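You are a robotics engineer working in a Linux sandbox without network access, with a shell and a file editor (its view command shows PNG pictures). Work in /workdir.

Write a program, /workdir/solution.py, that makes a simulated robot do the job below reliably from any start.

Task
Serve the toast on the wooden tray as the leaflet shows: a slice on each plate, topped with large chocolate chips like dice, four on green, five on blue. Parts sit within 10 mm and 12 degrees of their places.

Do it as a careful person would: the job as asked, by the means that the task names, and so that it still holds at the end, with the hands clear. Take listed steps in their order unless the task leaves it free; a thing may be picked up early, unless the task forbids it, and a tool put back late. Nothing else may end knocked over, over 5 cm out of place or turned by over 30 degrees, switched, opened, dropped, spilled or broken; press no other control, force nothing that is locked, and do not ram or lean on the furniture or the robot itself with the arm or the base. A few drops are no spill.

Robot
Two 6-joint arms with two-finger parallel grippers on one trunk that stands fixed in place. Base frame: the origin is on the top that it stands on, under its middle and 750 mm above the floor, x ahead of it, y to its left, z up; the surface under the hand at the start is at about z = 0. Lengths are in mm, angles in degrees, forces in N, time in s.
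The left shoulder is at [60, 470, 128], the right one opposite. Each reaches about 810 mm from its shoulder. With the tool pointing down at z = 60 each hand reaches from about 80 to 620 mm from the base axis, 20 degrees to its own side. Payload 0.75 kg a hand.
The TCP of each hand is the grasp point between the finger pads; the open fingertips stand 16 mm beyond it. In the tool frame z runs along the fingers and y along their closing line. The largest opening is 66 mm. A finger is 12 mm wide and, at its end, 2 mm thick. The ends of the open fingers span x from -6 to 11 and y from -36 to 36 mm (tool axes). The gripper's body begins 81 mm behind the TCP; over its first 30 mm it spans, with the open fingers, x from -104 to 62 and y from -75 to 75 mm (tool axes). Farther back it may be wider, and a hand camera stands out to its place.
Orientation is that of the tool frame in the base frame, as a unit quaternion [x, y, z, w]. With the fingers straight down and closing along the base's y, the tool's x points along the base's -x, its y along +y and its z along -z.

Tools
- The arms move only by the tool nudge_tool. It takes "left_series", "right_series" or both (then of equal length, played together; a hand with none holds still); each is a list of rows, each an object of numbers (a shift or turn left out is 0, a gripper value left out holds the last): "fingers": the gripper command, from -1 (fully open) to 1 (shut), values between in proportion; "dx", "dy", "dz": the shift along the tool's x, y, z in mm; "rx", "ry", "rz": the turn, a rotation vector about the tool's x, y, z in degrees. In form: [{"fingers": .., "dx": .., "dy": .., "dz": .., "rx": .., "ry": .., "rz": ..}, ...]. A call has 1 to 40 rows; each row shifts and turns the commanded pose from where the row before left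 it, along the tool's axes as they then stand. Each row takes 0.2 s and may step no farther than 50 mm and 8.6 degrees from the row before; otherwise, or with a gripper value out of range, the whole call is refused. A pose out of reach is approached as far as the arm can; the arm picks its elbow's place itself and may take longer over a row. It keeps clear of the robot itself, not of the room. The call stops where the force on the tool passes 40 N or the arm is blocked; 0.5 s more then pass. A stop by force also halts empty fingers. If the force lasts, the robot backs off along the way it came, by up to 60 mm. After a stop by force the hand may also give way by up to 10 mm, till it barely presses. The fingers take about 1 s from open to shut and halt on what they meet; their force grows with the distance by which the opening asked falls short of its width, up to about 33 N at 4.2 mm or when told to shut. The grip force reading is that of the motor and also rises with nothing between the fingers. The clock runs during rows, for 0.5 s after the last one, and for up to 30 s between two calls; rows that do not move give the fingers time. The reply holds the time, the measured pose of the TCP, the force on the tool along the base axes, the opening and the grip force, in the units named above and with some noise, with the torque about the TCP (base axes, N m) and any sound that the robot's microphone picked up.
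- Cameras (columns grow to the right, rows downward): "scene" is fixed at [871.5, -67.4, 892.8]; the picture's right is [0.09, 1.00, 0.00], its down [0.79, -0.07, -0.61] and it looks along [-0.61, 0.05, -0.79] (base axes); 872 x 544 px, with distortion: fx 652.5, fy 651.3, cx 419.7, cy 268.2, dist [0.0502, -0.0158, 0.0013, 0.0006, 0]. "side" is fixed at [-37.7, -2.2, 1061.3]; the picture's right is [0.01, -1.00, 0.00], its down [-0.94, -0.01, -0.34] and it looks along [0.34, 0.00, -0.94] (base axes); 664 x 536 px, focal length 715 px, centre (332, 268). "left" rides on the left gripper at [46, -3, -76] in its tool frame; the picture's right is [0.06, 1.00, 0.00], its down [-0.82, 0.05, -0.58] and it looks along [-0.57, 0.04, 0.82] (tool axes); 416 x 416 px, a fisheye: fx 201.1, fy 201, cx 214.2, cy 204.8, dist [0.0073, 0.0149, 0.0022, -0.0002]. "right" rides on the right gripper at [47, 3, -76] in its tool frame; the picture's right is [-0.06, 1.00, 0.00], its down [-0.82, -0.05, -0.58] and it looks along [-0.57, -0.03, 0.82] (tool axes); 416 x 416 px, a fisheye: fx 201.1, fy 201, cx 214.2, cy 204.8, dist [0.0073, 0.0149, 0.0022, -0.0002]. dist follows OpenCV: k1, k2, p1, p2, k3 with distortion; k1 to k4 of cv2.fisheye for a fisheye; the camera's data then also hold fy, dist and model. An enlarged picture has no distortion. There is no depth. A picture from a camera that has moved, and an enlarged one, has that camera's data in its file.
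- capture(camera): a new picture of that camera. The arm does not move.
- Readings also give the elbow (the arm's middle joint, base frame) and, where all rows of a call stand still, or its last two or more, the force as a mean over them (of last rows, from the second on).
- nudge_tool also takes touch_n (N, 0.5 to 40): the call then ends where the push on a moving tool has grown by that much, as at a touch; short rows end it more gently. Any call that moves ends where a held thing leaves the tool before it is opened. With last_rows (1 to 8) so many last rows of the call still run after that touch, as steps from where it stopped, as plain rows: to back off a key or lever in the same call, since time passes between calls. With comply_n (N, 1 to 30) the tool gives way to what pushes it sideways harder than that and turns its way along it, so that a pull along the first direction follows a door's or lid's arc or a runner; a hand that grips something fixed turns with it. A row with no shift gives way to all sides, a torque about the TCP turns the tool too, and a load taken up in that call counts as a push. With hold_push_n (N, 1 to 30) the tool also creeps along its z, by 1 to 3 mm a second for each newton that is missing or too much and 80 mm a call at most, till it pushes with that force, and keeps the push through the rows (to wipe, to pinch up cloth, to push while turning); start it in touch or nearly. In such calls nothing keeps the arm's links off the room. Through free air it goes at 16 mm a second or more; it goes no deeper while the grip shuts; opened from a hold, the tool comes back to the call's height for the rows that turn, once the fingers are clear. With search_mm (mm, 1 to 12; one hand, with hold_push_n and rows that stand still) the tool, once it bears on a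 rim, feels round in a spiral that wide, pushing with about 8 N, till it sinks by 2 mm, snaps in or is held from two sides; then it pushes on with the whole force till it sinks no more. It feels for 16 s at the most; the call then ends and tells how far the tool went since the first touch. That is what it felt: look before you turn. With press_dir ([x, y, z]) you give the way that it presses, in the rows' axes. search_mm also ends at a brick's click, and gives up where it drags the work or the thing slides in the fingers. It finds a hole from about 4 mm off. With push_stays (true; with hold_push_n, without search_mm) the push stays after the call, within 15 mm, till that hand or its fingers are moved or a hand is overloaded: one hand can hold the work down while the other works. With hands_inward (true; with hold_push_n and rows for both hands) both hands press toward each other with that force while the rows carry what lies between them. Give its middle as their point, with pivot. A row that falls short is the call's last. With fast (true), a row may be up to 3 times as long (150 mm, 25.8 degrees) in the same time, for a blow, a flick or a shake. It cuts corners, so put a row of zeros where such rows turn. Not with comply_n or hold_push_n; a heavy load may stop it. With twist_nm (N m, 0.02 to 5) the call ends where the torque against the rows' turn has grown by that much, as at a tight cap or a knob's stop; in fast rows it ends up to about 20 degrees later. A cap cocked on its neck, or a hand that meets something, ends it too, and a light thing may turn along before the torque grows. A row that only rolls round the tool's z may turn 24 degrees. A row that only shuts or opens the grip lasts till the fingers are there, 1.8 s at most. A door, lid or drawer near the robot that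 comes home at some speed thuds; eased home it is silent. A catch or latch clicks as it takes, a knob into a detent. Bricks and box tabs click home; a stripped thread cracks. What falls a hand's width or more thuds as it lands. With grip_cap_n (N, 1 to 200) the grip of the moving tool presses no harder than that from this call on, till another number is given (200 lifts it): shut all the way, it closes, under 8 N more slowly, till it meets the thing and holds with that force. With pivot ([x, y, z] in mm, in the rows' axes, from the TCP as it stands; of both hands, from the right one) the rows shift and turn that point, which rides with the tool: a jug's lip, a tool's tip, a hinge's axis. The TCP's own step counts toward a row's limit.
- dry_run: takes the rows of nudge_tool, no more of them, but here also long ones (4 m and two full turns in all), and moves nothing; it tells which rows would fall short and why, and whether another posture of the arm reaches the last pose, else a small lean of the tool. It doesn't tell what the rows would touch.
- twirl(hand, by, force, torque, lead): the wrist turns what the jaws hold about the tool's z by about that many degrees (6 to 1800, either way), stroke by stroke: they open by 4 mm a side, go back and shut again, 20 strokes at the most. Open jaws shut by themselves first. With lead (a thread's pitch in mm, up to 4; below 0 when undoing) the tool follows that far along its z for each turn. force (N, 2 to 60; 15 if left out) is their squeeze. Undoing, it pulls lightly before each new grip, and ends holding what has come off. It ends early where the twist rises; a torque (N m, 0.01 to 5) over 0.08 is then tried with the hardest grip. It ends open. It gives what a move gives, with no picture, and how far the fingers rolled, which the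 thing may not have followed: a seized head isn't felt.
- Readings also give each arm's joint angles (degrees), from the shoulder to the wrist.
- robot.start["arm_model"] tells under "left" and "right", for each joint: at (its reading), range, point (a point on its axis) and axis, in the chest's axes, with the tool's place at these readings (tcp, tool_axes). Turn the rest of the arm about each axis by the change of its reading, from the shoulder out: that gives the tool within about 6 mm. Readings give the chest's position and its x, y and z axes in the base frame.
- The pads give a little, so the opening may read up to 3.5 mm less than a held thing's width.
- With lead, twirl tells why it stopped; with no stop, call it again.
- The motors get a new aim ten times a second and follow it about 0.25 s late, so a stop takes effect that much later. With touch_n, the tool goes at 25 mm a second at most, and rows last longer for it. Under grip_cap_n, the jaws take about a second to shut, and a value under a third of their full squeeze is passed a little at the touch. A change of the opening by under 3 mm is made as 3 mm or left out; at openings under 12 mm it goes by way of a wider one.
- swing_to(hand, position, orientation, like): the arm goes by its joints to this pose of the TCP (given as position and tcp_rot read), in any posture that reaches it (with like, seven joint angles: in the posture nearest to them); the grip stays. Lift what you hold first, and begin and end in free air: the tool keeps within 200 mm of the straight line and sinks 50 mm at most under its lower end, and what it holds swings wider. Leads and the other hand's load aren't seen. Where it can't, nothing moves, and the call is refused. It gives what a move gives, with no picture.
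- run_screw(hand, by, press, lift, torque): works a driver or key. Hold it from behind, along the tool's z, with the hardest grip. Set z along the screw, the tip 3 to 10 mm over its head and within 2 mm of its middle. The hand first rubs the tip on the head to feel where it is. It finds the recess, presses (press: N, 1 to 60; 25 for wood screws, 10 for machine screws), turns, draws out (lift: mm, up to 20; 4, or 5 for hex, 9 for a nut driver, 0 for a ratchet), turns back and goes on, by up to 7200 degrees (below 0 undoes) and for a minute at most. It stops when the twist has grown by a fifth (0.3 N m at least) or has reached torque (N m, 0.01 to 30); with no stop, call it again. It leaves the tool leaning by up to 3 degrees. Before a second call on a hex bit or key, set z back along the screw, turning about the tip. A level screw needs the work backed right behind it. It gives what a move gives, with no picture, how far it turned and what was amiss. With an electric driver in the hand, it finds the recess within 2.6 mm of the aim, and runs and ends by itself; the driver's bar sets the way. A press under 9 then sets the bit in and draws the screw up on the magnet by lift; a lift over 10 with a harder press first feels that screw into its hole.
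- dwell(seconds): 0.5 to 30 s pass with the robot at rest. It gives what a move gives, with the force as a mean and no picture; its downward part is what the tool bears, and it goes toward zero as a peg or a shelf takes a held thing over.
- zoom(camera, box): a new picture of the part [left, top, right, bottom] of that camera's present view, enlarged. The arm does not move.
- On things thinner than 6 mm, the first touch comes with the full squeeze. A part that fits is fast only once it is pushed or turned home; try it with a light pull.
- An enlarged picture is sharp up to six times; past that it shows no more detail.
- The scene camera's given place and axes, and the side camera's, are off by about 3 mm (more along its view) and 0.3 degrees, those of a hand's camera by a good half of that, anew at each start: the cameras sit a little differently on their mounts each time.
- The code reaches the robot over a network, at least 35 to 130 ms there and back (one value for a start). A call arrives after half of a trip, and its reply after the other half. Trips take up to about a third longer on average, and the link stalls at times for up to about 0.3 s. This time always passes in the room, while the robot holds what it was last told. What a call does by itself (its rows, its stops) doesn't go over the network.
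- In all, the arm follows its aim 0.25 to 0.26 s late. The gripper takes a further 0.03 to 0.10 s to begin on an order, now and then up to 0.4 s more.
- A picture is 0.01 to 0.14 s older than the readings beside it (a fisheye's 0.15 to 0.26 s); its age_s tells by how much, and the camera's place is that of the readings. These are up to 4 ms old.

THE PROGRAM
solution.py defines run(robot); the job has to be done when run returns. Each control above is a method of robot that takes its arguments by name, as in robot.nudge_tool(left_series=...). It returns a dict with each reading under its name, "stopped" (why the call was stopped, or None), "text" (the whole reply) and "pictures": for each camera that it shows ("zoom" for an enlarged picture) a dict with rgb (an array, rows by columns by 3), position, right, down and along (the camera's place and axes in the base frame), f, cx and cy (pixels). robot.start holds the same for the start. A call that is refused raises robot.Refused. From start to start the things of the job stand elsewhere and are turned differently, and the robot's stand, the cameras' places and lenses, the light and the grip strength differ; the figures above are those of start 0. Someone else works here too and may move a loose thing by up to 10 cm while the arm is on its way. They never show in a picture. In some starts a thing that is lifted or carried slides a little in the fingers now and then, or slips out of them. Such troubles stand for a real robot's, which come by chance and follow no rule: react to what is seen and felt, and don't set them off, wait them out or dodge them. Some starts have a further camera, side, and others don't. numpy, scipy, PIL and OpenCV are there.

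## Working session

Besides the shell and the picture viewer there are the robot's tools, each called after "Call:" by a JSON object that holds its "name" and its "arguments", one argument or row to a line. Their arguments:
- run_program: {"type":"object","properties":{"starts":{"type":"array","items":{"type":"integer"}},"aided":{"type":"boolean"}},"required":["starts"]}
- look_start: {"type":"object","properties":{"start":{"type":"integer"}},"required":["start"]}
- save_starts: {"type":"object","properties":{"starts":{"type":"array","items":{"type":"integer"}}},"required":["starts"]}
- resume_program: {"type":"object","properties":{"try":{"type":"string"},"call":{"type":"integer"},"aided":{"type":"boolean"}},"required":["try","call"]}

Start 0 reads:
time_s: 0.0
left_position: [288.5, 1.8, 207.0]
left_tcp_rot: [0.003, 1.0, 0.008, -0.003]
left_wrist_force: [-0.7, 0.4, -0.2]
left_ft_torque: [0.01, 0.03, -0.01]
left_opening: 66.0
left_gripper_force: 0.1
left_joint angles: [64.0, 39.4, 0.0, 34.1, 0.0, 107.5, 63.7]
left_elbow: [164.0, 257.1, 322.1]
right_position: [320.6, -267.6, 261.2]
right_tcp_rot: [-0.001, 1.0, -0.004, -0.006]
right_wrist_force: [0.5, -0.1, 0.3]
right_ft_torque: [0.01, 0.02, 0.01]
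right_opening: 66.0
right_gripper_force: 0.0
right_joint angles: [37.8, -4.7, 0.0, 89.2, 0.0, 96.5, 37.6]
right_elbow: [87.1, -449.2, 431.9]
chest position: [-0.1, -0.0, 127.8]
chest axes: [[1.0, -0.0002, 0.0], [0.0002, 1.0, 0.0], [0.0, 0.0, 1.0]]
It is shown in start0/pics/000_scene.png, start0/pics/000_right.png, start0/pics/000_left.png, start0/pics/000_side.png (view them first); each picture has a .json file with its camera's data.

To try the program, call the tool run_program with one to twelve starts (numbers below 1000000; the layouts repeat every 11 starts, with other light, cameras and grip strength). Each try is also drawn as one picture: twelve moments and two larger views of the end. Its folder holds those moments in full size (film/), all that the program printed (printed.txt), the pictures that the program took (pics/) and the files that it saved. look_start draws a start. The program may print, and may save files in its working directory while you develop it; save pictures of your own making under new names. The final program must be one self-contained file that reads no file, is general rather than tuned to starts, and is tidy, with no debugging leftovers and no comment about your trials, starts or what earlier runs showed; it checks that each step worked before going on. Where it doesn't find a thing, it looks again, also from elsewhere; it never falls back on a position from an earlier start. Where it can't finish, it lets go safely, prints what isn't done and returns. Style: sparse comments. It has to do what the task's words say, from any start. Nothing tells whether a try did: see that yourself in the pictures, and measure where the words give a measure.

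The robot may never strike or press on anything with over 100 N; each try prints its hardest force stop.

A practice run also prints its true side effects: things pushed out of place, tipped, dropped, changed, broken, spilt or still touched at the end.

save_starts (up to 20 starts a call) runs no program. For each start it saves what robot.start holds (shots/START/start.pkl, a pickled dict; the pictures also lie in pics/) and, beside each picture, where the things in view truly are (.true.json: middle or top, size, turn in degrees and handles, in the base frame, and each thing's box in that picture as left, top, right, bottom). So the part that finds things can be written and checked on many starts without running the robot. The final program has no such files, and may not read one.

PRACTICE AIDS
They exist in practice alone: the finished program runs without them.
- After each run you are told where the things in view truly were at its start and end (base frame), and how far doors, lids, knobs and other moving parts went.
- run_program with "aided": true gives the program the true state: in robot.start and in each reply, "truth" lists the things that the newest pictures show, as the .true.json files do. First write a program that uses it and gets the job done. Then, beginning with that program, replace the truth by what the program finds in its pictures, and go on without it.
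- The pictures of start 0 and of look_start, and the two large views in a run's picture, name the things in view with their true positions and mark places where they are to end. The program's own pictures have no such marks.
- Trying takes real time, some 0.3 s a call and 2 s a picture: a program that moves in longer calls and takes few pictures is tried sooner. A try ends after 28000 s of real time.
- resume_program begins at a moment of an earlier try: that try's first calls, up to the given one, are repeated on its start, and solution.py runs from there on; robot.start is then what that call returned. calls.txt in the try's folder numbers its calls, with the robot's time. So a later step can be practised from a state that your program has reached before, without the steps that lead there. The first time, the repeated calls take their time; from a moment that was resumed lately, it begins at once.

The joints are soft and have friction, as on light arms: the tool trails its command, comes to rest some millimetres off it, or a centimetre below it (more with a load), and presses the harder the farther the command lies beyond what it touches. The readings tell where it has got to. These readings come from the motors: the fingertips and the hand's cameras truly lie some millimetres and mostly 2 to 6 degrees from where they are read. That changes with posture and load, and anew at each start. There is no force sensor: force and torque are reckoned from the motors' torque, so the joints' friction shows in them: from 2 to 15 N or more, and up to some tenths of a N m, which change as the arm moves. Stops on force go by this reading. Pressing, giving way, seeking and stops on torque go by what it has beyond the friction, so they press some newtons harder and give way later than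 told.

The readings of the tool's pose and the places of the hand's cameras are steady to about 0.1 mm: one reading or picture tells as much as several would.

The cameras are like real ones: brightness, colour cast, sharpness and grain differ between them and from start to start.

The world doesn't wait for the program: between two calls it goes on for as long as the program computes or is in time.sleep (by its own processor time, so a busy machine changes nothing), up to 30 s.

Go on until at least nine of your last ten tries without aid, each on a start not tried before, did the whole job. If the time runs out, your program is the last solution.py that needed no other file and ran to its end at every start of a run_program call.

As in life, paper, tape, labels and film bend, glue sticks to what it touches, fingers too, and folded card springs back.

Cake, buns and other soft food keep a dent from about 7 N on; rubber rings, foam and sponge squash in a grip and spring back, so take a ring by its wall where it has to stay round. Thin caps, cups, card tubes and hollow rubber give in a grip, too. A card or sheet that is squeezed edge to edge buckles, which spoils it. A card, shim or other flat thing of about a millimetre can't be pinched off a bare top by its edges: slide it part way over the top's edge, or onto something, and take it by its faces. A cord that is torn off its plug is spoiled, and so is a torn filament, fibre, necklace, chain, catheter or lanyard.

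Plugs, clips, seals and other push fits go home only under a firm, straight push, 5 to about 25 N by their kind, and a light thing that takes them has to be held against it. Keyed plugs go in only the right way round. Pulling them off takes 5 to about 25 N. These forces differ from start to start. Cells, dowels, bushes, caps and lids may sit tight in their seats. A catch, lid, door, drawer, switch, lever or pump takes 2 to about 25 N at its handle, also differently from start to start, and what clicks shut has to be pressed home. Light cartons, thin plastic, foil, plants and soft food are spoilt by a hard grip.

```bash
cd /workdir; ls -laR . | head -50; nproc; python3 -V; python3 -c "import cv2, scipy, numpy; print(cv2.__version__, scipy.__version__, numpy.__version__)"; for f in start0/pics/*.json; do echo $f; cat $f; echo; done
```

```text
.:
total 16
drwxr-xr-x  4 agent agent 4096 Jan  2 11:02 .
drwxr-xr-x 22 root  root  4096 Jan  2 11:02 ..
drwxr-xr-x  2 agent agent 4096 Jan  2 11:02 pics
drwxr-xr-x  3 agent agent 4096 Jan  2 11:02 start0

./pics:
total 8
drwxr-xr-x 2 agent agent 4096 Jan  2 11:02 .
drwxr-xr-x 4 agent agent 4096 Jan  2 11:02 ..

./start0:
total 12
drwxr-xr-x 3 agent agent 4096 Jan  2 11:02 .
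drwxr-xr-x 4 agent agent 4096 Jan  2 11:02 ..
drwxr-xr-x 2 agent agent 4096 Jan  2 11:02 pics

./start0/pics:
total 1688
drwxr-xr-x 2 agent agent   4096 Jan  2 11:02 .
drwxr-xr-x 3 agent agent   4096 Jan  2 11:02 ..
-rw-r--r-- 1 agent agent    270 Jan  1  1970 000_left.json
-rw-r--r-- 1 agent agent 255016 Jan  1  1970 000_left.png
-rw-r--r-- 1 agent agent    274 Jan  1  1970 000_right.json
-rw-r--r-- 1 agent agent 260083 Jan  1  1970 000_right.png
-rw-r--r-- 1 agent agent    269 Jan  1  1970 000_scene.json
-rw-r--r-- 1 agent agent 685018 Jan  1  1970 000_scene.png
-rw-r--r-- 1 agent agent    189 Jan  1  1970 000_side.json
-rw-r--r-- 1 agent agent 495037 Jan  1  1970 000_side.png
2
Python 3.13.15
4.12.0 1.16.1 2.3.5
start0/pics/000_left.json
{"position": [242.1, -1.1, 283.2], "right": [-0.0553, 0.9983, 0.0182], "down": [0.8209, 0.0351, 0.5698], "along": [0.5683, 0.0464, -0.8215], "f": 201.1, "cx": 214.2, "cy": 204.8, "fy": 201.0, "dist": [0.0073, 0.0149, 0.0022, -0.0002], "model": "fisheye", "age_s": 0.199}
start0/pics/000_right.json
{"position": [275.2, -263.8, 337.1], "right": [0.0572, 0.9983, -0.0085], "down": [0.8236, -0.0423, 0.5655], "along": [0.5642, -0.0394, -0.8247], "f": 201.1, "cx": 214.2, "cy": 204.8, "fy": 201.0, "dist": [0.0073, 0.0149, 0.0022, -0.0002], "model": "fisheye", "age_s": 0.178}
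start0/pics/000_scene.json
{"position": [871.5, -67.4, 892.8], "right": [0.0879, 0.9961, 0.0], "down": [0.787, -0.0695, -0.6131], "along": [-0.6107, 0.0539, -0.79], "f": 652.5, "cx": 419.7, "cy": 268.2, "fy": 651.3, "dist": [0.0502, -0.0158, 0.0013, 0.0006, 0], "model": "radial", "age_s": 0.074}
start0/pics/000_side.json
{"position": [-37.7, -2.2, 1061.3], "right": [0.0085, -1.0, 0.0], "down": [-0.9412, -0.008, -0.3379], "along": [0.3379, 0.0029, -0.9412], "f": 715.2, "cx": 332.0, "cy": 268.0, "age_s": 0.1}
```

View /workdir/start0/pics/000_scene.png

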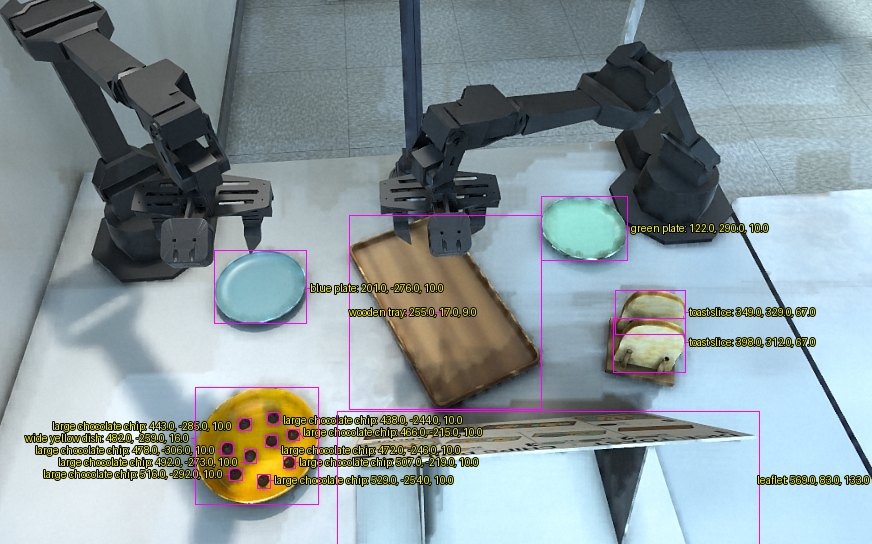

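View /workdir/start0/pics/000_side.png

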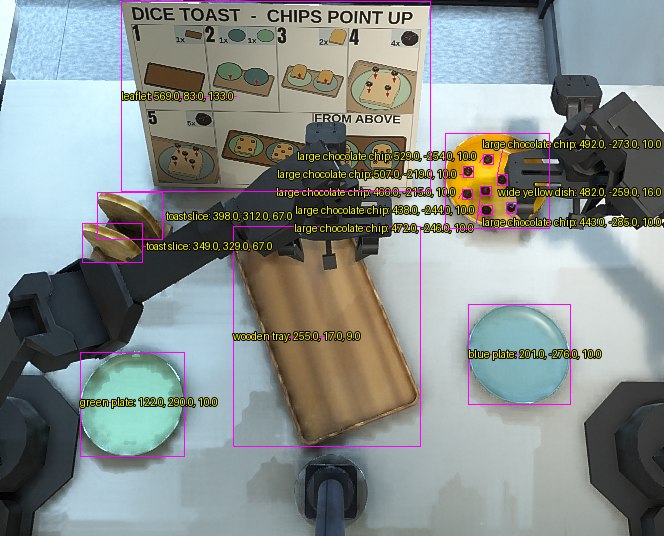

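View /workdir/start0/pics/000_left.png

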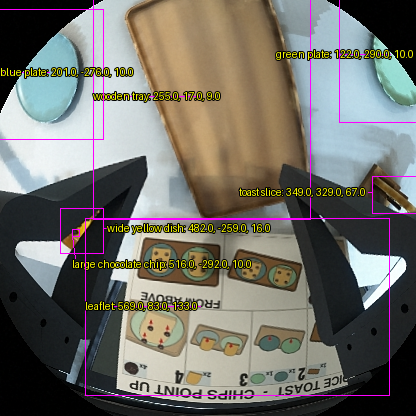

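View /workdir/start0/pics/000_right.png

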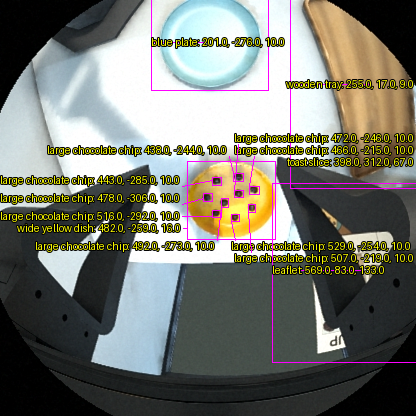

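Call:
{"name": "save_starts", "arguments": {
  "starts": [0,1,2,3,4,5,6,7,8,9,10,11,12,13,14,15,16,17,18,19]
}}

```text
shots/0: start.pkl, pics/000_scene.true.json, pics/000_right.true.json, pics/000_left.true.json, pics/000_side.true.json
shots/1: start.pkl, pics/000_scene.true.json, pics/000_right.true.json, pics/000_left.true.json, pics/000_side.true.json
shots/2: start.pkl, pics/000_scene.true.json, pics/000_right.true.json, pics/000_left.true.json, pics/000_side.true.json
shots/3: start.pkl, pics/000_scene.true.json, pics/000_right.true.json, pics/000_left.true.json, pics/000_side.true.json
shots/4: start.pkl, pics/000_scene.true.json, pics/000_right.true.json, pics/000_left.true.json, pics/000_side.true.json
shots/5: start.pkl, pics/000_scene.true.json, pics/000_right.true.json, pics/000_left.true.json, pics/000_side.true.json
shots/6: start.pkl, pics/000_scene.true.json, pics/000_right.true.json, pics/000_left.true.json, pics/000_side.true.json
shots/7: start.pkl, pics/000_scene.true.json, pics/000_right.true.json, pics/000_left.true.json, pics/000_side.true.json
shots/8: start.pkl, pics/000_scene.true.json, pics/000_right.true.json, pics/000_left.true.json, pics/000_side.true.json
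shots/9: start.pkl, pics/000_scene.true.json, pics/000_right.true.json, pics/000_left.true.json, pics/000_side.true.json
shots/10: start.pkl, pics/000_scene.true.json, pics/000_right.true.json, pics/000_left.true.json, pics/000_side.true.json
shots/11: start.pkl, pics/000_scene.true.json, pics/000_right.true.json, pics/000_left.true.json, pics/000_side.true.json
shots/12: start.pkl, pics/000_scene.true.json, pics/000_right.true.json, pics/000_left.true.json, pics/000_side.true.json
shots/13: start.pkl, pics/000_scene.true.json, pics/000_right.true.json, pics/000_left.true.json, pics/000_side.true.json
shots/14: start.pkl, pics/000_scene.true.json, pics/000_right.true.json, pics/000_left.true.json, pics/000_side.true.json
shots/15: start.pkl, pics/000_scene.true.json, pics/000_right.true.json, pics/000_left.true.json, pics/000_side.true.json
shots/16: start.pkl, pics/000_scene.true.json, pics/000_right.true.json, pics/000_left.true.json, pics/000_side.true.json
shots/17: start.pkl, pics/000_scene.true.json, pics/000_right.true.json, pics/000_left.true.json, pics/000_side.true.json
shots/18: start.pkl, pics/000_scene.true.json, pics/000_right.true.json, pics/000_left.true.json, pics/000_side.true.json
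shots/19: start.pkl, pics/000_scene.true.json, pics/000_right.true.json, pics/000_left.true.json, pics/000_side.true.json
```

```bash
cd /workdir; ls shots/0 shots/0/pics shots/1/pics; cat shots/0/pics/000_scene.true.json; echo; python3 -c "
import pickle
d=pickle.load(open('shots/0/start.pkl','rb'))
for k,v in d.items():
    if k=='pictures':
        for c,p in v.items(): print(c,{a:(b if a!='rgb' else b.shape) for a,b in p.items()})
    else: print(k,repr(v))
"; for i in $(seq 0 19); do echo $i $(ls shots/$i/pics/*.png | xargs -n1 basename); done
```

```text
shots/0:
pics
start.pkl

shots/0/pics:
000_left.json
000_left.png
000_left.true.json
000_right.json
000_right.png
000_right.true.json
000_scene.json
000_scene.png
000_scene.true.json
000_side.json
000_side.png
000_side.true.json

shots/1/pics:
000_left.json
000_left.png
000_left.true.json
000_right.json
000_right.png
000_right.true.json
000_scene.json
000_scene.png
000_scene.true.json
000_side.json
000_side.png
000_side.true.json
{"time_s": 0.0, "things": [{"name": "wooden tray", "centre": [255.0, 17.0, 9.0], "size": [345.0, 185.0, 17.0], "yaw": 22.0, "tilt": 0, "foot_top_z": [0.0, 17.0], "box": [349, 215, 541, 409]}, {"name": "green plate", "centre": [122.0, 290.0, 10.0], "size": [150.0, 150.0, 19.0], "yaw": 72.0, "tilt": 0, "foot_top_z": [0.0, 19.0], "box": [541, 196, 627, 260]}, {"name": "toast slice", "centre": [349.0, 329.0, 67.0], "size": [86.0, 110.0, 12.0], "yaw": -109.0, "tilt": 90, "foot_top_z": [12.0, 122.0], "box": [615, 290, 685, 334]}, {"name": "large chocolate chip", "centre": [478.0, -306.0, 10.0], "size": [17.0, 16.0, 11.0], "yaw": -107.0, "tilt": 0, "foot_top_z": [4.0, 15.0], "box": [221, 442, 233, 455]}, {"name": "large chocolate chip", "centre": [516.0, -292.0, 10.0], "size": [17.0, 16.0, 11.0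], "yaw": -60.0, "tilt": 0, "foot_top_z": [4.0, 15.0], "box": [229, 468, 242, 480]}, {"name": "large chocolate chip", "centre": [529.0, -254.0, 10.0], "size": [17.0, 16.0, 11.0], "yaw": -13.0, "tilt": 0, "foot_top_z": [4.0, 15.0], "box": [257, 474, 270, 488]}, {"name": "large chocolate chip", "centre": [507.0, -219.0, 10.0], "size": [17.0, 16.0, 11.0], "yaw": 34.0, "tilt": 0, "foot_top_z": [4.0, 15.0], "box": [283, 456, 295, 468]}, {"name": "blue plate", "centre": [201.0, -276.0, 10.0], "size": [150.0, 150.0, 19.0], "yaw": 52.0, "tilt": 0, "foot_top_z": [0.0, 19.0], "box": [214, 250, 306, 323]}, {"name": "toast slice", "centre": [398.0, 312.0, 67.0], "size": [86.0, 110.0, 12.0], "yaw": -109.0, "tilt": 90, "foot_top_z": [12.0, 122.0], "box": [613, 318, 685, 372]}, {"name": "large chocolate chip", "centre": [466.0, -215.0, 10.0], "size": [17.0, 16.0, 11.0], "yaw": 81.0, "tilt": 0, "foot_top_z": [4.0, 15.0], "box": [287, 429, 299, 440]}, {"name": "large chocolate chip", "centre": [438.0, -244.0, 10.0], "size": [17.0, 16.0, 11.0], "yaw": 128.0, "tilt": 0, "foot_top_z": [4.0, 15.0], "box": [267, 412, 279, 424]}, {"name": "large chocolate chip", "centre": [443.0, -285.0, 10.0], "size": [17.0, 16.0, 11.0], "yaw": 175.0, "tilt": 0, "foot_top_z": [4.0, 15.0], "box": [238, 418, 251, 430]}, {"name": "large chocolate chip", "centre": [492.0, -273.0, 10.0], "size": [17.0, 16.0, 11.0], "yaw": -138.0, "tilt": 0, "foot_top_z": [4.0, 15.0], "box": [244, 449, 256, 463]}, {"name": "large chocolate chip", "centre": [472.0, -246.0, 10.0], "size": [17.0, 16.0, 11.0], "yaw": -91.0, "tilt": 0, "foot_top_z": [4.0, 15.0], "box": [265, 435, 277, 447]}, {"name": "wide yellow dish", "centre": [482.0, -259.0, 16.0], "size": [166.0, 162.0, 31.0], "yaw": -107.0, "tilt": 0, "foot_top_z": [0.0, 31.0], "box":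 [195, 387, 318, 504]}, {"name": "leaflet", "centre": [569.0, 83.0, 133.0], "size": [420.0, 193.0, 265.0], "yaw": -91.0, "tilt": 0, "foot_top_z": [0.0, 265.0], "box": [337, 411, 759, 552]}]}
stopped None
text 'time_s: 0.0\nleft_position: [288.5, 1.8, 207.0]\nleft_tcp_rot: [0.003, 1.0, 0.008, -0.003]\nleft_wrist_force: [-0.7, 0.4, -0.2]\nleft_ft_torque: [0.01, 0.03, -0.01]\nleft_opening: 66.0\nleft_gripper_force: 0.1\nleft_joint angles: [64.0, 39.4, 0.0, 34.1, 0.0, 107.5, 63.7]\nleft_elbow: [164.0, 257.1, 322.1]\nright_position: [320.6, -267.6, 261.2]\nright_tcp_rot: [-0.001, 1.0, -0.004, -0.006]\nright_wrist_force: [0.5, -0.1, 0.3]\nright_ft_torque: [0.01, 0.02, 0.01]\nright_opening: 66.0\nright_gripper_force: 0.0\nright_joint angles: [37.8, -4.7, 0.0, 89.2, 0.0, 96.5, 37.6]\nright_elbow: [87.1, -449.2, 431.9]\nchest position: [-0.1, -0.0, 127.8]\nchest axes: [[1.0, -0.0002, 0.0], [0.0002, 1.0, 0.0], [0.0, 0.0, 1.0]]'
time_s 0.0
left_position [288.5, 1.8, 207.0]
left_tcp_rot [0.003, 1.0, 0.008, -0.003]
left_wrist_force [-0.7, 0.4, -0.2]
left_ft_torque [0.01, 0.03, -0.01]
left_opening 66.0
left_gripper_force 0.1
left_joint angles [64.0, 39.4, 0.0, 34.1, 0.0, 107.5, 63.7]
left_elbow [164.0, 257.1, 322.1]
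right_position [320.6, -267.6, 261.2]
right_tcp_rot [-0.001, 1.0, -0.004, -0.006]
right_wrist_force [0.5, -0.1, 0.3]
right_ft_torque [0.01, 0.02, 0.01]
right_opening 66.0
right_gripper_force 0.0
right_joint angles [37.8, -4.7, 0.0, 89.2, 0.0, 96.5, 37.6]
right_elbow [87.1, -449.2, 431.9]
chest position [-0.1, -0.0, 127.8]
chest axes [[1.0, -0.0002, 0.0], [0.0002, 1.0, 0.0], [0.0, 0.0, 1.0]]
scene {'position': array([871.5, -67.4, 892.8]), 'right': array([0.0879, 0.9961, 0.    ]), 'down': array([ 0.787 , -0.0695, -0.6131]), 'along': array([-0.6107,  0.0539, -0.79  ]), 'f': 652.5, 'cx': 419.7, 'cy': 268.2, 'fy': 651.3, 'dist': array([ 0.0502, -0.0158,  0.0013,  0.0006,  0.    ]), 'model': 'radial', 'age_s': 0.074, 'rgb': (544, 872, 3)}
right {'position': array([ 275.2, -263.8,  337.1]), 'right': array([ 0.0572,  0.9983, -0.0085]), 'down': array([ 0.8236, -0.0423,  0.5655]), 'along': array([ 0.5642, -0.0394, -0.8247]), 'f': 201.1, 'cx': 214.2, 'cy': 204.8, 'fy': 201.0, 'dist': array([ 0.0073,  0.0149,  0.0022, -0.0002]), 'model': 'fisheye', 'age_s': 0.178, 'rgb': (416, 416, 3)}
left {'position': array([242.1,  -1.1, 283.2]), 'right': array([-0.0553,  0.9983,  0.0182]), 'down': array([0.8209, 0.0351, 0.5698]), 'along': array([ 0.5683,  0.0464, -0.8215]), 'f': 201.1, 'cx': 214.2, 'cy': 204.8, 'fy': 201.0, 'dist': array([ 0.0073,  0.0149,  0.0022, -0.0002]), 'model': 'fisheye', 'age_s': 0.199, 'rgb': (416, 416, 3)}
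side {'position': array([ -37.7,   -2.2, 1061.3]), 'right': array([ 0.0085, -1.    ,  0.    ]), 'down': array([-0.9412, -0.008 , -0.3379]), 'along': array([ 0.3379,  0.0029, -0.9412]), 'f': 715.2, 'cx': 332.0, 'cy': 268.0, 'age_s': 0.1, 'rgb': (536, 664, 3)}
arm_model {'left': {'at': [64.0, 39.44, 0.0, 34.13, -0.02, 107.47, 63.68], 'range': [[-175.0, 175.0], [-104.0, 70.0], [0.0, 0.0], [2.0, 178.0], [-175.0, 175.0], [-105.0, 126.0], [-175.0, 175.0]], 'point': [[60.0, 470.0, -48.0], [60.0, 470.0, 0.0], [60.0, 470.0, 0.0], [163.7, 257.4, 193.9], [247.8, 85.0, 250.5], [289.9, -1.2, 278.7], [289.1, 0.5, 174.0]], 'axis': [[0.0, 0.0, -1.0], [0.8988, 0.4384, 0.0], [0.0, 0.0, 0.0], [0.8988, 0.4384, 0.0], [-0.4205, 0.8621, -0.2828], [0.8987, 0.4385, 0.0003], [0.0077, -0.0164, 0.9998]], 'slides': [False, False, False, False, False, False, False], 'tcp': [288.4, 2.0, 79.0], 'tool_axes': [[-1.0, 0.0045, 0.0069], [0.0046, 0.9999, 0.0164], [-0.0069, 0.0164, -0.9998]]}, 'right': {'at': [37.84, -4.75, 0.0, 89.17, 0.01, 96.49, 37.65], 'range': [[-175.0, 175.0], [-104.0, 70.0], [0.0, 0.0], [2.0, 178.0], [-175.0, 175.0], [-105.0, 126.0], [-175.0, 175.0]], 'point': [[60.0, -470.0, -48.0], [60.0, -470.0, 0.0], [60.0, -470.0, 0.0], [87.3, -448.8, 303.9], [244.4, -326.7, 323.4], [323.0, -265.7, 333.1], [321.7, -266.7, 228.4]], 'axis': [[0.0, 0.0, 1.0], [-0.6135, 0.7897, 0.0], [0.0, 0.0, 0.0], [-0.6135, 0.7897, 0.0], [0.786, 0.6106, 0.0973], [-0.6135, 0.7897, 0.0001], [-0.0125, -0.0096, -0.9999]], 'slides': [False, False, False, False, False, False, False], 'tcp': [320.6, -267.6, 133.4], 'tool_axes': [[-0.9999, -0.0025, 0.0117], [-0.0026, 1.0, -0.0096], [-0.0117, -0.0096, -0.9999]]}}
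0 000_left.png 000_right.png 000_scene.png 000_side.png
1 000_left.png 000_right.png 000_scene.png 000_side.png
2 000_left.png 000_right.png 000_scene.png 000_side.png
3 000_left.png 000_right.png 000_scene.png 000_side.png
4 000_left.png 000_right.png 000_scene.png 000_side.png
5 000_left.png 000_right.png 000_scene.png 000_side.png
6 000_left.png 000_right.png 000_scene.png 000_side.png
7 000_left.png 000_right.png 000_scene.png 000_side.png
8 000_left.png 000_right.png 000_scene.png 000_side.png
9 000_left.png 000_right.png 000_scene.png 000_side.png
10 000_left.png 000_right.png 000_scene.png 000_side.png
11 000_left.png 000_right.png 000_scene.png 000_side.png
12 000_left.png 000_right.png 000_scene.png 000_side.png
13 000_left.png 000_right.png 000_scene.png 000_side.png
14 000_left.png 000_right.png 000_scene.png 000_side.png
15 000_left.png 000_right.png 000_scene.png 000_side.png
16 000_left.png 000_right.png 000_scene.png 000_side.png
17 000_left.png 000_right.png 000_scene.png 000_side.png
18 000_left.png 000_right.png 000_scene.png 000_side.png
19 000_left.png 000_right.png 000_scene.png 000_side.png
```

```bash
cd /workdir; python3 -c "
import json,pickle,numpy as np
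from PIL import Image
for i in range(20):
    d=pickle.load(open(f'shots/{i}/start.pkl','rb'))
    print('---',i, list(d['pictures']), d['left_position'], d['right_position'], d['pictures']['scene']['position'], d['pictures'].get('side',{}).get('position'), d['chest position'], d['pictures']['scene']['rgb'].shape,d['pictures']['left']['rgb'].shape, d['pictures']['left'].get('model'))
    t=json.load(open(f'shots/{i}/pics/000_scene.true.json'))['things']
    for x in t:
        if 'chip' not in x['name']: print('   ',x['name'],x['centre'],x['size'],x['yaw'],x['tilt'])
    print('    chips',[ (x['size']) for x in t if 'chip' in x['name']][:1], len([x for x in t if 'chip' in x['name']]))
"
python3 -c "
from PIL import Image
for cam in ['scene','side']:
  for k in range(0,12,6):
    ims=[Image.open(f'/workdir/shots/{i}/pics/000_{cam}.png') for i in range(k,k+6)]
    W=max(i.width for i in ims);H=max(i.height for i in ims)
    m=Image.new('RGB',(W*2,H*3))
    for j,im in enumerate(ims): m.paste(im,((j%2)*W,(j//2)*H))
    m.save(f'/workdir/pics/m_{cam}{k}.png')
"
```

```text
--- 0 ['scene', 'right', 'left', 'side'] [288.5, 1.8, 207.0] [320.6, -267.6, 261.2] [871.5 -67.4 892.8] [ -37.7   -2.2 1061.3] [-0.1, -0.0, 127.8] (544, 872, 3) (416, 416, 3) fisheye
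    wooden tray [255.0, 17.0, 9.0] [345.0, 185.0, 17.0] 22.0 0
    green plate [122.0, 290.0, 10.0] [150.0, 150.0, 19.0] 72.0 0
    toast slice [349.0, 329.0, 67.0] [86.0, 110.0, 12.0] -109.0 90
    blue plate [201.0, -276.0, 10.0] [150.0, 150.0, 19.0] 52.0 0
    toast slice [398.0, 312.0, 67.0] [86.0, 110.0, 12.0] -109.0 90
    wide yellow dish [482.0, -259.0, 16.0] [166.0, 162.0, 31.0] -107.0 0
    leaflet [569.0, 83.0, 133.0] [420.0, 193.0, 265.0] -91.0 0
    chips [[17.0, 16.0, 11.0]] 9
--- 1 ['scene', 'right', 'left', 'side'] [350.4, 38.0, 207.3] [275.0, -223.2, 297.8] [-92.4  -5.6 652.8] [1009.7 -280.1  737.8] [0.0, 0.0, 127.9] (544, 872, 3) (416, 416, 3) fisheye
    wooden tray [281.0, 12.0, 9.0] [345.0, 185.0, 17.0] 83.0 0
    green plate [158.0, 305.0, 10.0] [150.0, 150.0, 19.0] 86.0 0
    toast slice [351.0, 328.0, 67.0] [86.0, 110.0, 12.0] -94.0 90
    blue plate [148.0, -307.0, 10.0] [150.0, 150.0, 19.0] -19.0 0
    toast slice [403.0, 325.0, 67.0] [86.0, 110.0, 12.0] -94.0 90
    leaflet [569.0, 142.0, 133.0] [420.0, 193.0, 265.0] -92.0 0
    wooden toast stand [377.0, 327.0, 28.0] [100.0, 100.0, 55.0] -94.0 0
    chips [[17.0, 16.0, 11.0]] 9
--- 2 ['scene', 'right', 'left', 'side'] [395.1, 470.7, 203.0] [252.6, -374.4, 339.1] [  45.4 -186.9 1107.1] [-370.3  656.8  514.5] [-0.0, 0.1, 127.9] (544, 872, 3) (416, 416, 3) fisheye
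    wooden tray [287.0, 28.0, 9.0] [345.0, 185.0, 17.0] 177.0 0
    green plate [172.0, 271.0, 10.0] [150.0, 150.0, 19.0] -28.0 0
    toast slice [374.0, 240.0, 67.0] [86.0, 110.0, 12.0] -90.0 90
    blue plate [150.0, -197.0, 10.0] [150.0, 150.0, 19.0] 11.0 0
    toast slice [426.0, 239.0, 67.0] [86.0, 110.0, 12.0] -90.0 90
    wooden toast stand [400.0, 239.0, 28.0] [100.0, 100.0, 55.0] -90.0 0
    wide yellow dish [497.0, -375.0, 16.0] [166.0, 162.0, 31.0] -115.0 0
    chips [[17.0, 16.0, 11.0]] 9
--- 3 ['scene', 'right', 'left', 'side'] [287.9, -5.3, 207.1] [350.4, -458.7, 231.3] [ 560.  -511.9  933. ] [ -64.4 -479.7  933. ] [-0.1, 0.1, 128.0] (544, 872, 3) (416, 416, 3) fisheye
    wooden tray [260.0, -45.0, 9.0] [345.0, 185.0, 17.0] 4.0 0
    green plate [208.0, 301.0, 10.0] [150.0, 150.0, 19.0] -27.0 0
    toast slice [404.0, 253.0, 67.0] [86.0, 110.0, 12.0] -122.0 90
    blue plate [278.0, -294.0, 10.0] [150.0, 150.0, 19.0] -94.0 0
    toast slice [448.0, 225.0, 67.0] [86.0, 110.0, 12.0] -122.0 90
    wide yellow dish [478.0, -271.0, 16.0] [166.0, 162.0, 31.0] -102.0 0
    wooden toast stand [426.0, 239.0, 28.0] [100.0, 100.0, 55.0] -122.0 0
    chips [[17.0, 16.0, 11.0]] 9
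--- 4 ['scene', 'right', 'left', 'side'] [395.2, 470.7, 202.9] [247.5, -371.0, 308.6] [  69.8 -145.7 1092.1] [-14.8 887.7 357.1] [-0.1, -0.0, 127.8] (544, 872, 3) (416, 416, 3) fisheye
    wooden tray [273.0, -42.0, 9.0] [345.0, 185.0, 17.0] -170.0 0
    green plate [206.0, 325.0, 10.0] [150.0, 150.0, 19.0] -108.0 0
    toast slice [399.0, 173.0, 67.0] [86.0, 110.0, 12.0] -104.0 90
    blue plate [242.0, -360.0, 10.0] [150.0, 150.0, 19.0] -67.0 0
    toast slice [450.0, 161.0, 67.0] [86.0, 110.0, 12.0] -104.0 90
    wooden toast stand [424.0, 167.0, 28.0] [100.0, 100.0, 55.0] -104.0 0
    wide yellow dish [457.0, -321.0, 16.0] [166.0, 162.0, 31.0] -84.0 0
    chips [[17.0, 16.0, 11.0]] 9
--- 5 ['scene', 'right', 'left', 'side'] [395.3, 469.5, 203.1] [323.7, -426.3, 333.6] [ -50.9 -126.1 1088.3] [-1584.2  1890.3  1183. ] [-0.2, 0.1, 128.0] (544, 872, 3) (416, 416, 3) fisheye
    wooden tray [269.0, 9.0, 9.0] [345.0, 185.0, 17.0] -15.0 0
    green plate [179.0, 287.0, 10.0] [150.0, 150.0, 19.0] -48.0 0
    toast slice [413.0, 270.0, 67.0] [86.0, 110.0, 12.0] -106.0 90
    blue plate [166.0, -261.0, 10.0] [150.0, 150.0, 19.0] 12.0 0
    toast slice [463.0, 256.0, 67.0] [86.0, 110.0, 12.0] -106.0 90
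    wooden toast stand [438.0, 263.0, 28.0] [100.0, 100.0, 55.0] -106.0 0
    wide yellow dish [439.0, -389.0, 16.0] [166.0, 162.0, 31.0] -90.0 0
    chips [[17.0, 16.0, 11.0]] 9
--- 6 ['scene', 'right', 'left', 'side'] [395.8, 469.2, 239.5] [402.2, -428.5, 245.2] [947.4 360.1 820.7] [ -99.2  169.6 1451.7] [-0.0, 0.1, 128.1] (544, 872, 3) (416, 416, 3) fisheye
    wooden tray [274.0, -12.0, 9.0] [345.0, 185.0, 17.0] 1.0 0
    green plate [163.0, 277.0, 10.0] [150.0, 150.0, 19.0] 115.0 0
    toast slice [431.0, 204.0, 67.0] [86.0, 110.0, 12.0] -94.0 90
    blue plate [263.0, -298.0, 10.0] [150.0, 150.0, 19.0] -131.0 0
    toast slice [483.0, 200.0, 67.0] [86.0, 110.0, 12.0] -94.0 90
    wide yellow dish [481.0, -380.0, 16.0] [166.0, 162.0, 31.0] -79.0 0
    wooden toast stand [457.0, 202.0, 28.0] [100.0, 100.0, 55.0] -94.0 0
    chips [[17.0, 16.0, 11.0]] 9
--- 7 ['scene', 'right', 'left', 'side'] [287.0, 15.0, 206.9] [394.9, -439.8, 280.8] [ 935.3 -110.1  817.6] [  24.4   30.4 1062.3] [0.0, 0.0, 128.0] (544, 872, 3) (416, 416, 3) fisheye
    wooden tray [286.0, 20.0, 9.0] [345.0, 185.0, 17.0] 174.0 0
    green plate [214.0, 306.0, 10.0] [150.0, 150.0, 19.0] 174.0 0
    toast slice [377.0, 262.0, 67.0] [86.0, 110.0, 12.0] -84.0 90
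    blue plate [147.0, -254.0, 10.0] [150.0, 150.0, 19.0] 90.0 0
    toast slice [428.0, 268.0, 67.0] [86.0, 110.0, 12.0] -84.0 90
    wide yellow dish [448.0, -286.0, 16.0] [166.0, 162.0, 31.0] -89.0 0
    wooden toast stand [403.0, 265.0, 28.0] [100.0, 100.0, 55.0] -84.0 0
    chips [[17.0, 16.0, 11.0]] 9
--- 8 ['scene', 'right', 'left', 'side'] [288.2, -10.2, 206.3] [324.5, -399.5, 270.2] [  44.1  -71.3 1061. ] [303.3 792.4 489.9] [-0.1, -0.1, 128.2] (544, 872, 3) (416, 416, 3) fisheye
    wooden tray [245.0, 0.0, 9.0] [345.0, 185.0, 17.0] -90.0 0
    green plate [18.0, 178.0, 10.0] [150.0, 150.0, 19.0] -17.0 0
    toast slice [334.0, 283.0, 67.0] [86.0, 110.0, 12.0] -94.0 90
    blue plate [123.0, -274.0, 10.0] [150.0, 150.0, 19.0] 179.0 0
    toast slice [386.0, 280.0, 67.0] [86.0, 110.0, 12.0] -94.0 90
    wide yellow dish [362.0, -290.0, 16.0] [166.0, 162.0, 31.0] -81.0 0
    leaflet [572.0, 28.0, 133.0] [420.0, 193.0, 265.0] -90.0 0
    chips [[17.0, 16.0, 11.0]] 9
--- 9 ['scene', 'right', 'left', 'side'] [396.1, 469.6, 267.1] [406.3, -431.3, 273.3] [ -93.4   32.  1073.4] [576.6 865.8 412. ] [-0.3, 0.1, 128.0] (544, 872, 3) (416, 416, 3) fisheye
    wooden tray [242.0, 9.0, 9.0] [345.0, 185.0, 17.0] 90.0 0
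    green plate [222.0, 350.0, 10.0] [150.0, 150.0, 19.0] -117.0 0
    toast slice [372.0, 300.0, 67.0] [86.0, 110.0, 12.0] -85.0 90
    blue plate [62.0, -269.0, 10.0] [150.0, 150.0, 19.0] 97.0 0
    toast slice [424.0, 304.0, 67.0] [86.0, 110.0, 12.0] -85.0 90
    wide yellow dish [379.0, -348.0, 16.0] [166.0, 162.0, 31.0] -70.0 0
    wooden toast stand [398.0, 302.0, 28.0] [100.0, 100.0, 55.0] -85.0 0
    chips [[17.0, 16.0, 11.0]] 9
--- 10 ['scene', 'right', 'left', 'side'] [395.2, 470.6, 203.3] [308.5, -414.5, 297.7] [  -6.5  -48.9 1116.8] [-67.1 851.3 415.6] [-0.0, -0.0, 127.9] (544, 872, 3) (416, 416, 3) fisheye
    wooden tray [266.0, -14.0, 9.0] [345.0, 185.0, 17.0] 21.0 0
    green plate [173.0, 266.0, 10.0] [150.0, 150.0, 19.0] -68.0 0
    toast slice [408.0, 273.0, 67.0] [86.0, 110.0, 12.0] -107.0 90
    blue plate [243.0, -429.0, 10.0] [150.0, 150.0, 19.0] -146.0 0
    toast slice [458.0, 258.0, 67.0] [86.0, 110.0, 12.0] -107.0 90
    wooden toast stand [433.0, 266.0, 28.0] [100.0, 100.0, 55.0] -107.0 0
    wide yellow dish [501.0, -343.0, 16.0] [166.0, 162.0, 31.0] -119.0 0
    chips [[17.0, 16.0, 11.0]] 9
--- 11 ['scene', 'right', 'left', 'side'] [350.7, 37.0, 206.8] [299.0, -341.7, 326.8] [1097.2 -236.2 1134.5] [ 77.6 881.3 422. ] [-0.1, 0.0, 128.1] (544, 872, 3) (416, 416, 3) fisheye
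    wooden tray [255.0, 17.0, 9.0] [345.0, 185.0, 17.0] 22.0 0
    green plate [122.0, 290.0, 10.0] [150.0, 150.0, 19.0] 72.0 0
    toast slice [349.0, 329.0, 67.0] [86.0, 110.0, 12.0] -109.0 90
    blue plate [201.0, -276.0, 10.0] [150.0, 150.0, 19.0] 52.0 0
    toast slice [398.0, 312.0, 67.0] [86.0, 110.0, 12.0] -109.0 90
    leaflet [569.0, 83.0, 133.0] [420.0, 193.0, 265.0] -91.0 0
    wooden toast stand [373.0, 320.0, 28.0] [100.0, 100.0, 55.0] -109.0 0
    chips [[17.0, 16.0, 11.0]] 9
--- 12 ['scene', 'right', 'left', 'side'] [349.1, 48.6, 207.6] [307.8, -283.3, 265.2] [ 993.5 -314.9  739.8] [  46.9   49.3 1077.3] [0.0, 0.0, 128.0] (544, 872, 3) (416, 416, 3) fisheye
    wooden tray [281.0, 12.0, 9.0] [345.0, 185.0, 17.0] 83.0 0
    green plate [158.0, 305.0, 10.0] [150.0, 150.0, 19.0] 86.0 0
    toast slice [351.0, 328.0, 67.0] [86.0, 110.0, 12.0] -94.0 90
    blue plate [148.0, -307.0, 10.0] [150.0, 150.0, 19.0] -19.0 0
    toast slice [403.0, 325.0, 67.0] [86.0, 110.0, 12.0] -94.0 90
    leaflet [569.0, 142.0, 133.0] [420.0, 193.0, 265.0] -92.0 0
    wooden toast stand [377.0, 326.0, 28.0] [100.0, 100.0, 55.0] -94.0 0
    chips [[17.0, 16.0, 11.0]] 9
--- 13 ['scene', 'right', 'left', 'side'] [288.1, -13.4, 206.8] [306.4, -476.0, 314.2] [971.2 314.1 753.3] [-49. 828. 336.] [-0.0, -0.1, 127.8] (544, 872, 3) (416, 416, 3) fisheye
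    wooden tray [287.0, 28.0, 9.0] [345.0, 185.0, 17.0] 177.0 0
    green plate [172.0, 271.0, 10.0] [150.0, 150.0, 19.0] -28.0 0
    toast slice [374.0, 240.0, 67.0] [86.0, 110.0, 12.0] -90.0 90
    blue plate [150.0, -197.0, 10.0] [150.0, 150.0, 19.0] 11.0 0
    toast slice [426.0, 239.0, 67.0] [86.0, 110.0, 12.0] -90.0 90
    wooden toast stand [400.0, 239.0, 28.0] [100.0, 100.0, 55.0] -90.0 0
    leaflet [634.0, -11.0, 133.0] [420.0, 193.0, 265.0] -90.0 0
    chips [[17.0, 16.0, 11.0]] 9
--- 14 ['scene', 'right', 'left', 'side'] [287.6, 13.7, 207.3] [320.4, -415.7, 245.9] [ 881.6 -140.   857.9] [ 112.4  -81.7 1084.8] [0.1, -0.2, 128.0] (544, 872, 3) (416, 416, 3) fisheye
    wooden tray [260.0, -45.0, 9.0] [345.0, 185.0, 17.0] 4.0 0
    green plate [208.0, 301.0, 10.0] [150.0, 150.0, 19.0] -27.0 0
    toast slice [404.0, 253.0, 67.0] [86.0, 110.0, 12.0] -122.0 90
    blue plate [278.0, -294.0, 10.0] [150.0, 150.0, 19.0] -94.0 0
    toast slice [448.0, 225.0, 67.0] [86.0, 110.0, 12.0] -122.0 90
    wide yellow dish [478.0, -271.0, 16.0] [166.0, 162.0, 31.0] -102.0 0
    wooden toast stand [426.0, 239.0, 28.0] [100.0, 100.0, 55.0] -122.0 0
    chips [[17.0, 16.0, 11.0]] 9
--- 15 ['scene', 'right', 'left', 'side'] [395.9, 470.6, 231.5] [354.4, -480.1, 237.0] [ 265.8  -86.5 1122.5] [-169.4 1183.5  422.9] [-0.1, 0.1, 128.0] (544, 872, 3) (416, 416, 3) fisheye
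    wooden tray [273.0, -42.0, 9.0] [345.0, 185.0, 17.0] -170.0 0
    green plate [206.0, 325.0, 10.0] [150.0, 150.0, 19.0] -108.0 0
    toast slice [399.0, 173.0, 67.0] [86.0, 110.0, 12.0] -104.0 90
    blue plate [242.0, -360.0, 10.0] [150.0, 150.0, 19.0] -67.0 0
    toast slice [450.0, 161.0, 67.0] [86.0, 110.0, 12.0] -104.0 90
    wide yellow dish [457.0, -321.0, 16.0] [166.0, 162.0, 31.0] -84.0 0
    wooden toast stand [424.0, 167.0, 28.0] [100.0, 100.0, 55.0] -104.0 0
    chips [[17.0, 16.0, 11.0]] 9
--- 16 ['scene', 'right', 'left', 'side'] [288.1, -7.3, 207.6] [275.8, -359.3, 231.3] [895.1  40.2 878.8] [-24.4 849.8 359. ] [0.0, -0.0, 128.1] (544, 872, 3) (416, 416, 3) fisheye
    wooden tray [269.0, 9.0, 9.0] [345.0, 185.0, 17.0] -15.0 0
    green plate [179.0, 287.0, 10.0] [150.0, 150.0, 19.0] -48.0 0
    toast slice [413.0, 270.0, 67.0] [86.0, 110.0, 12.0] -106.0 90
    blue plate [166.0, -261.0, 10.0] [150.0, 150.0, 19.0] 12.0 0
    toast slice [463.0, 256.0, 67.0] [86.0, 110.0, 12.0] -106.0 90
    wide yellow dish [439.0, -389.0, 16.0] [166.0, 162.0, 31.0] -90.0 0
    leaflet [616.0, -14.0, 133.0] [420.0, 193.0, 265.0] -89.0 0
    chips [[17.0, 16.0, 11.0]] 9
--- 17 ['scene', 'right', 'left', 'side'] [395.2, 469.2, 203.1] [322.4, -374.2, 312.5] [716.9 826.6 539. ] [  6.3 941.3 392.2] [-0.1, 0.1, 128.1] (544, 872, 3) (416, 416, 3) fisheye
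    wooden tray [274.0, -12.0, 9.0] [345.0, 185.0, 17.0] 1.0 0
    green plate [163.0, 277.0, 10.0] [150.0, 150.0, 19.0] 115.0 0
    toast slice [431.0, 204.0, 67.0] [86.0, 110.0, 12.0] -94.0 90
    blue plate [263.0, -298.0, 10.0] [150.0, 150.0, 19.0] -131.0 0
    toast slice [483.0, 200.0, 67.0] [86.0, 110.0, 12.0] -94.0 90
    wooden toast stand [457.0, 202.0, 28.0] [100.0, 100.0, 55.0] -94.0 0
    wide yellow dish [481.0, -380.0, 16.0] [166.0, 162.0, 31.0] -79.0 0
    chips [[17.0, 16.0, 11.0]] 7
--- 18 ['scene', 'right', 'left', 'side'] [395.0, 469.1, 202.7] [315.0, -355.2, 333.6] [ 925.1 -508.1  514.6] [  41.1   35.7 1072.5] [-0.1, -0.1, 128.0] (544, 872, 3) (416, 416, 3) fisheye
    wooden tray [286.0, 20.0, 9.0] [345.0, 185.0, 17.0] 174.0 0
    green plate [214.0, 306.0, 10.0] [150.0, 150.0, 19.0] 174.0 0
    toast slice [377.0, 262.0, 67.0] [86.0, 110.0, 12.0] -84.0 90
    blue plate [147.0, -254.0, 10.0] [150.0, 150.0, 19.0] 90.0 0
    toast slice [428.0, 268.0, 67.0] [86.0, 110.0, 12.0] -84.0 90
    wooden toast stand [403.0, 265.0, 28.0] [100.0, 100.0, 55.0] -84.0 0
    wide yellow dish [448.0, -286.0, 16.0] [166.0, 162.0, 31.0] -89.0 0
    chips [[17.0, 16.0, 11.0]] 9
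--- 19 ['scene', 'right', 'left', 'side'] [396.3, 469.8, 275.3] [301.0, -334.6, 281.5] [ -88.5   84.9 1063.9] [-308.8  766.1  509.6] [-0.1, 0.1, 127.9] (544, 872, 3) (416, 416, 3) fisheye
    wooden tray [245.0, 0.0, 9.0] [345.0, 185.0, 17.0] -90.0 0
    green plate [18.0, 178.0, 10.0] [150.0, 150.0, 19.0] -17.0 0
    toast slice [334.0, 283.0, 67.0] [86.0, 110.0, 12.0] -94.0 90
    blue plate [123.0, -274.0, 10.0] [150.0, 150.0, 19.0] 179.0 0
    toast slice [386.0, 280.0, 67.0] [86.0, 110.0, 12.0] -94.0 90
    wide yellow dish [362.0, -290.0, 16.0] [166.0, 162.0, 31.0] -81.0 0
    wooden toast stand [360.0, 281.0, 28.0] [100.0, 100.0, 55.0] -94.0 0
    chips [[17.0, 16.0, 11.0]] 9
```

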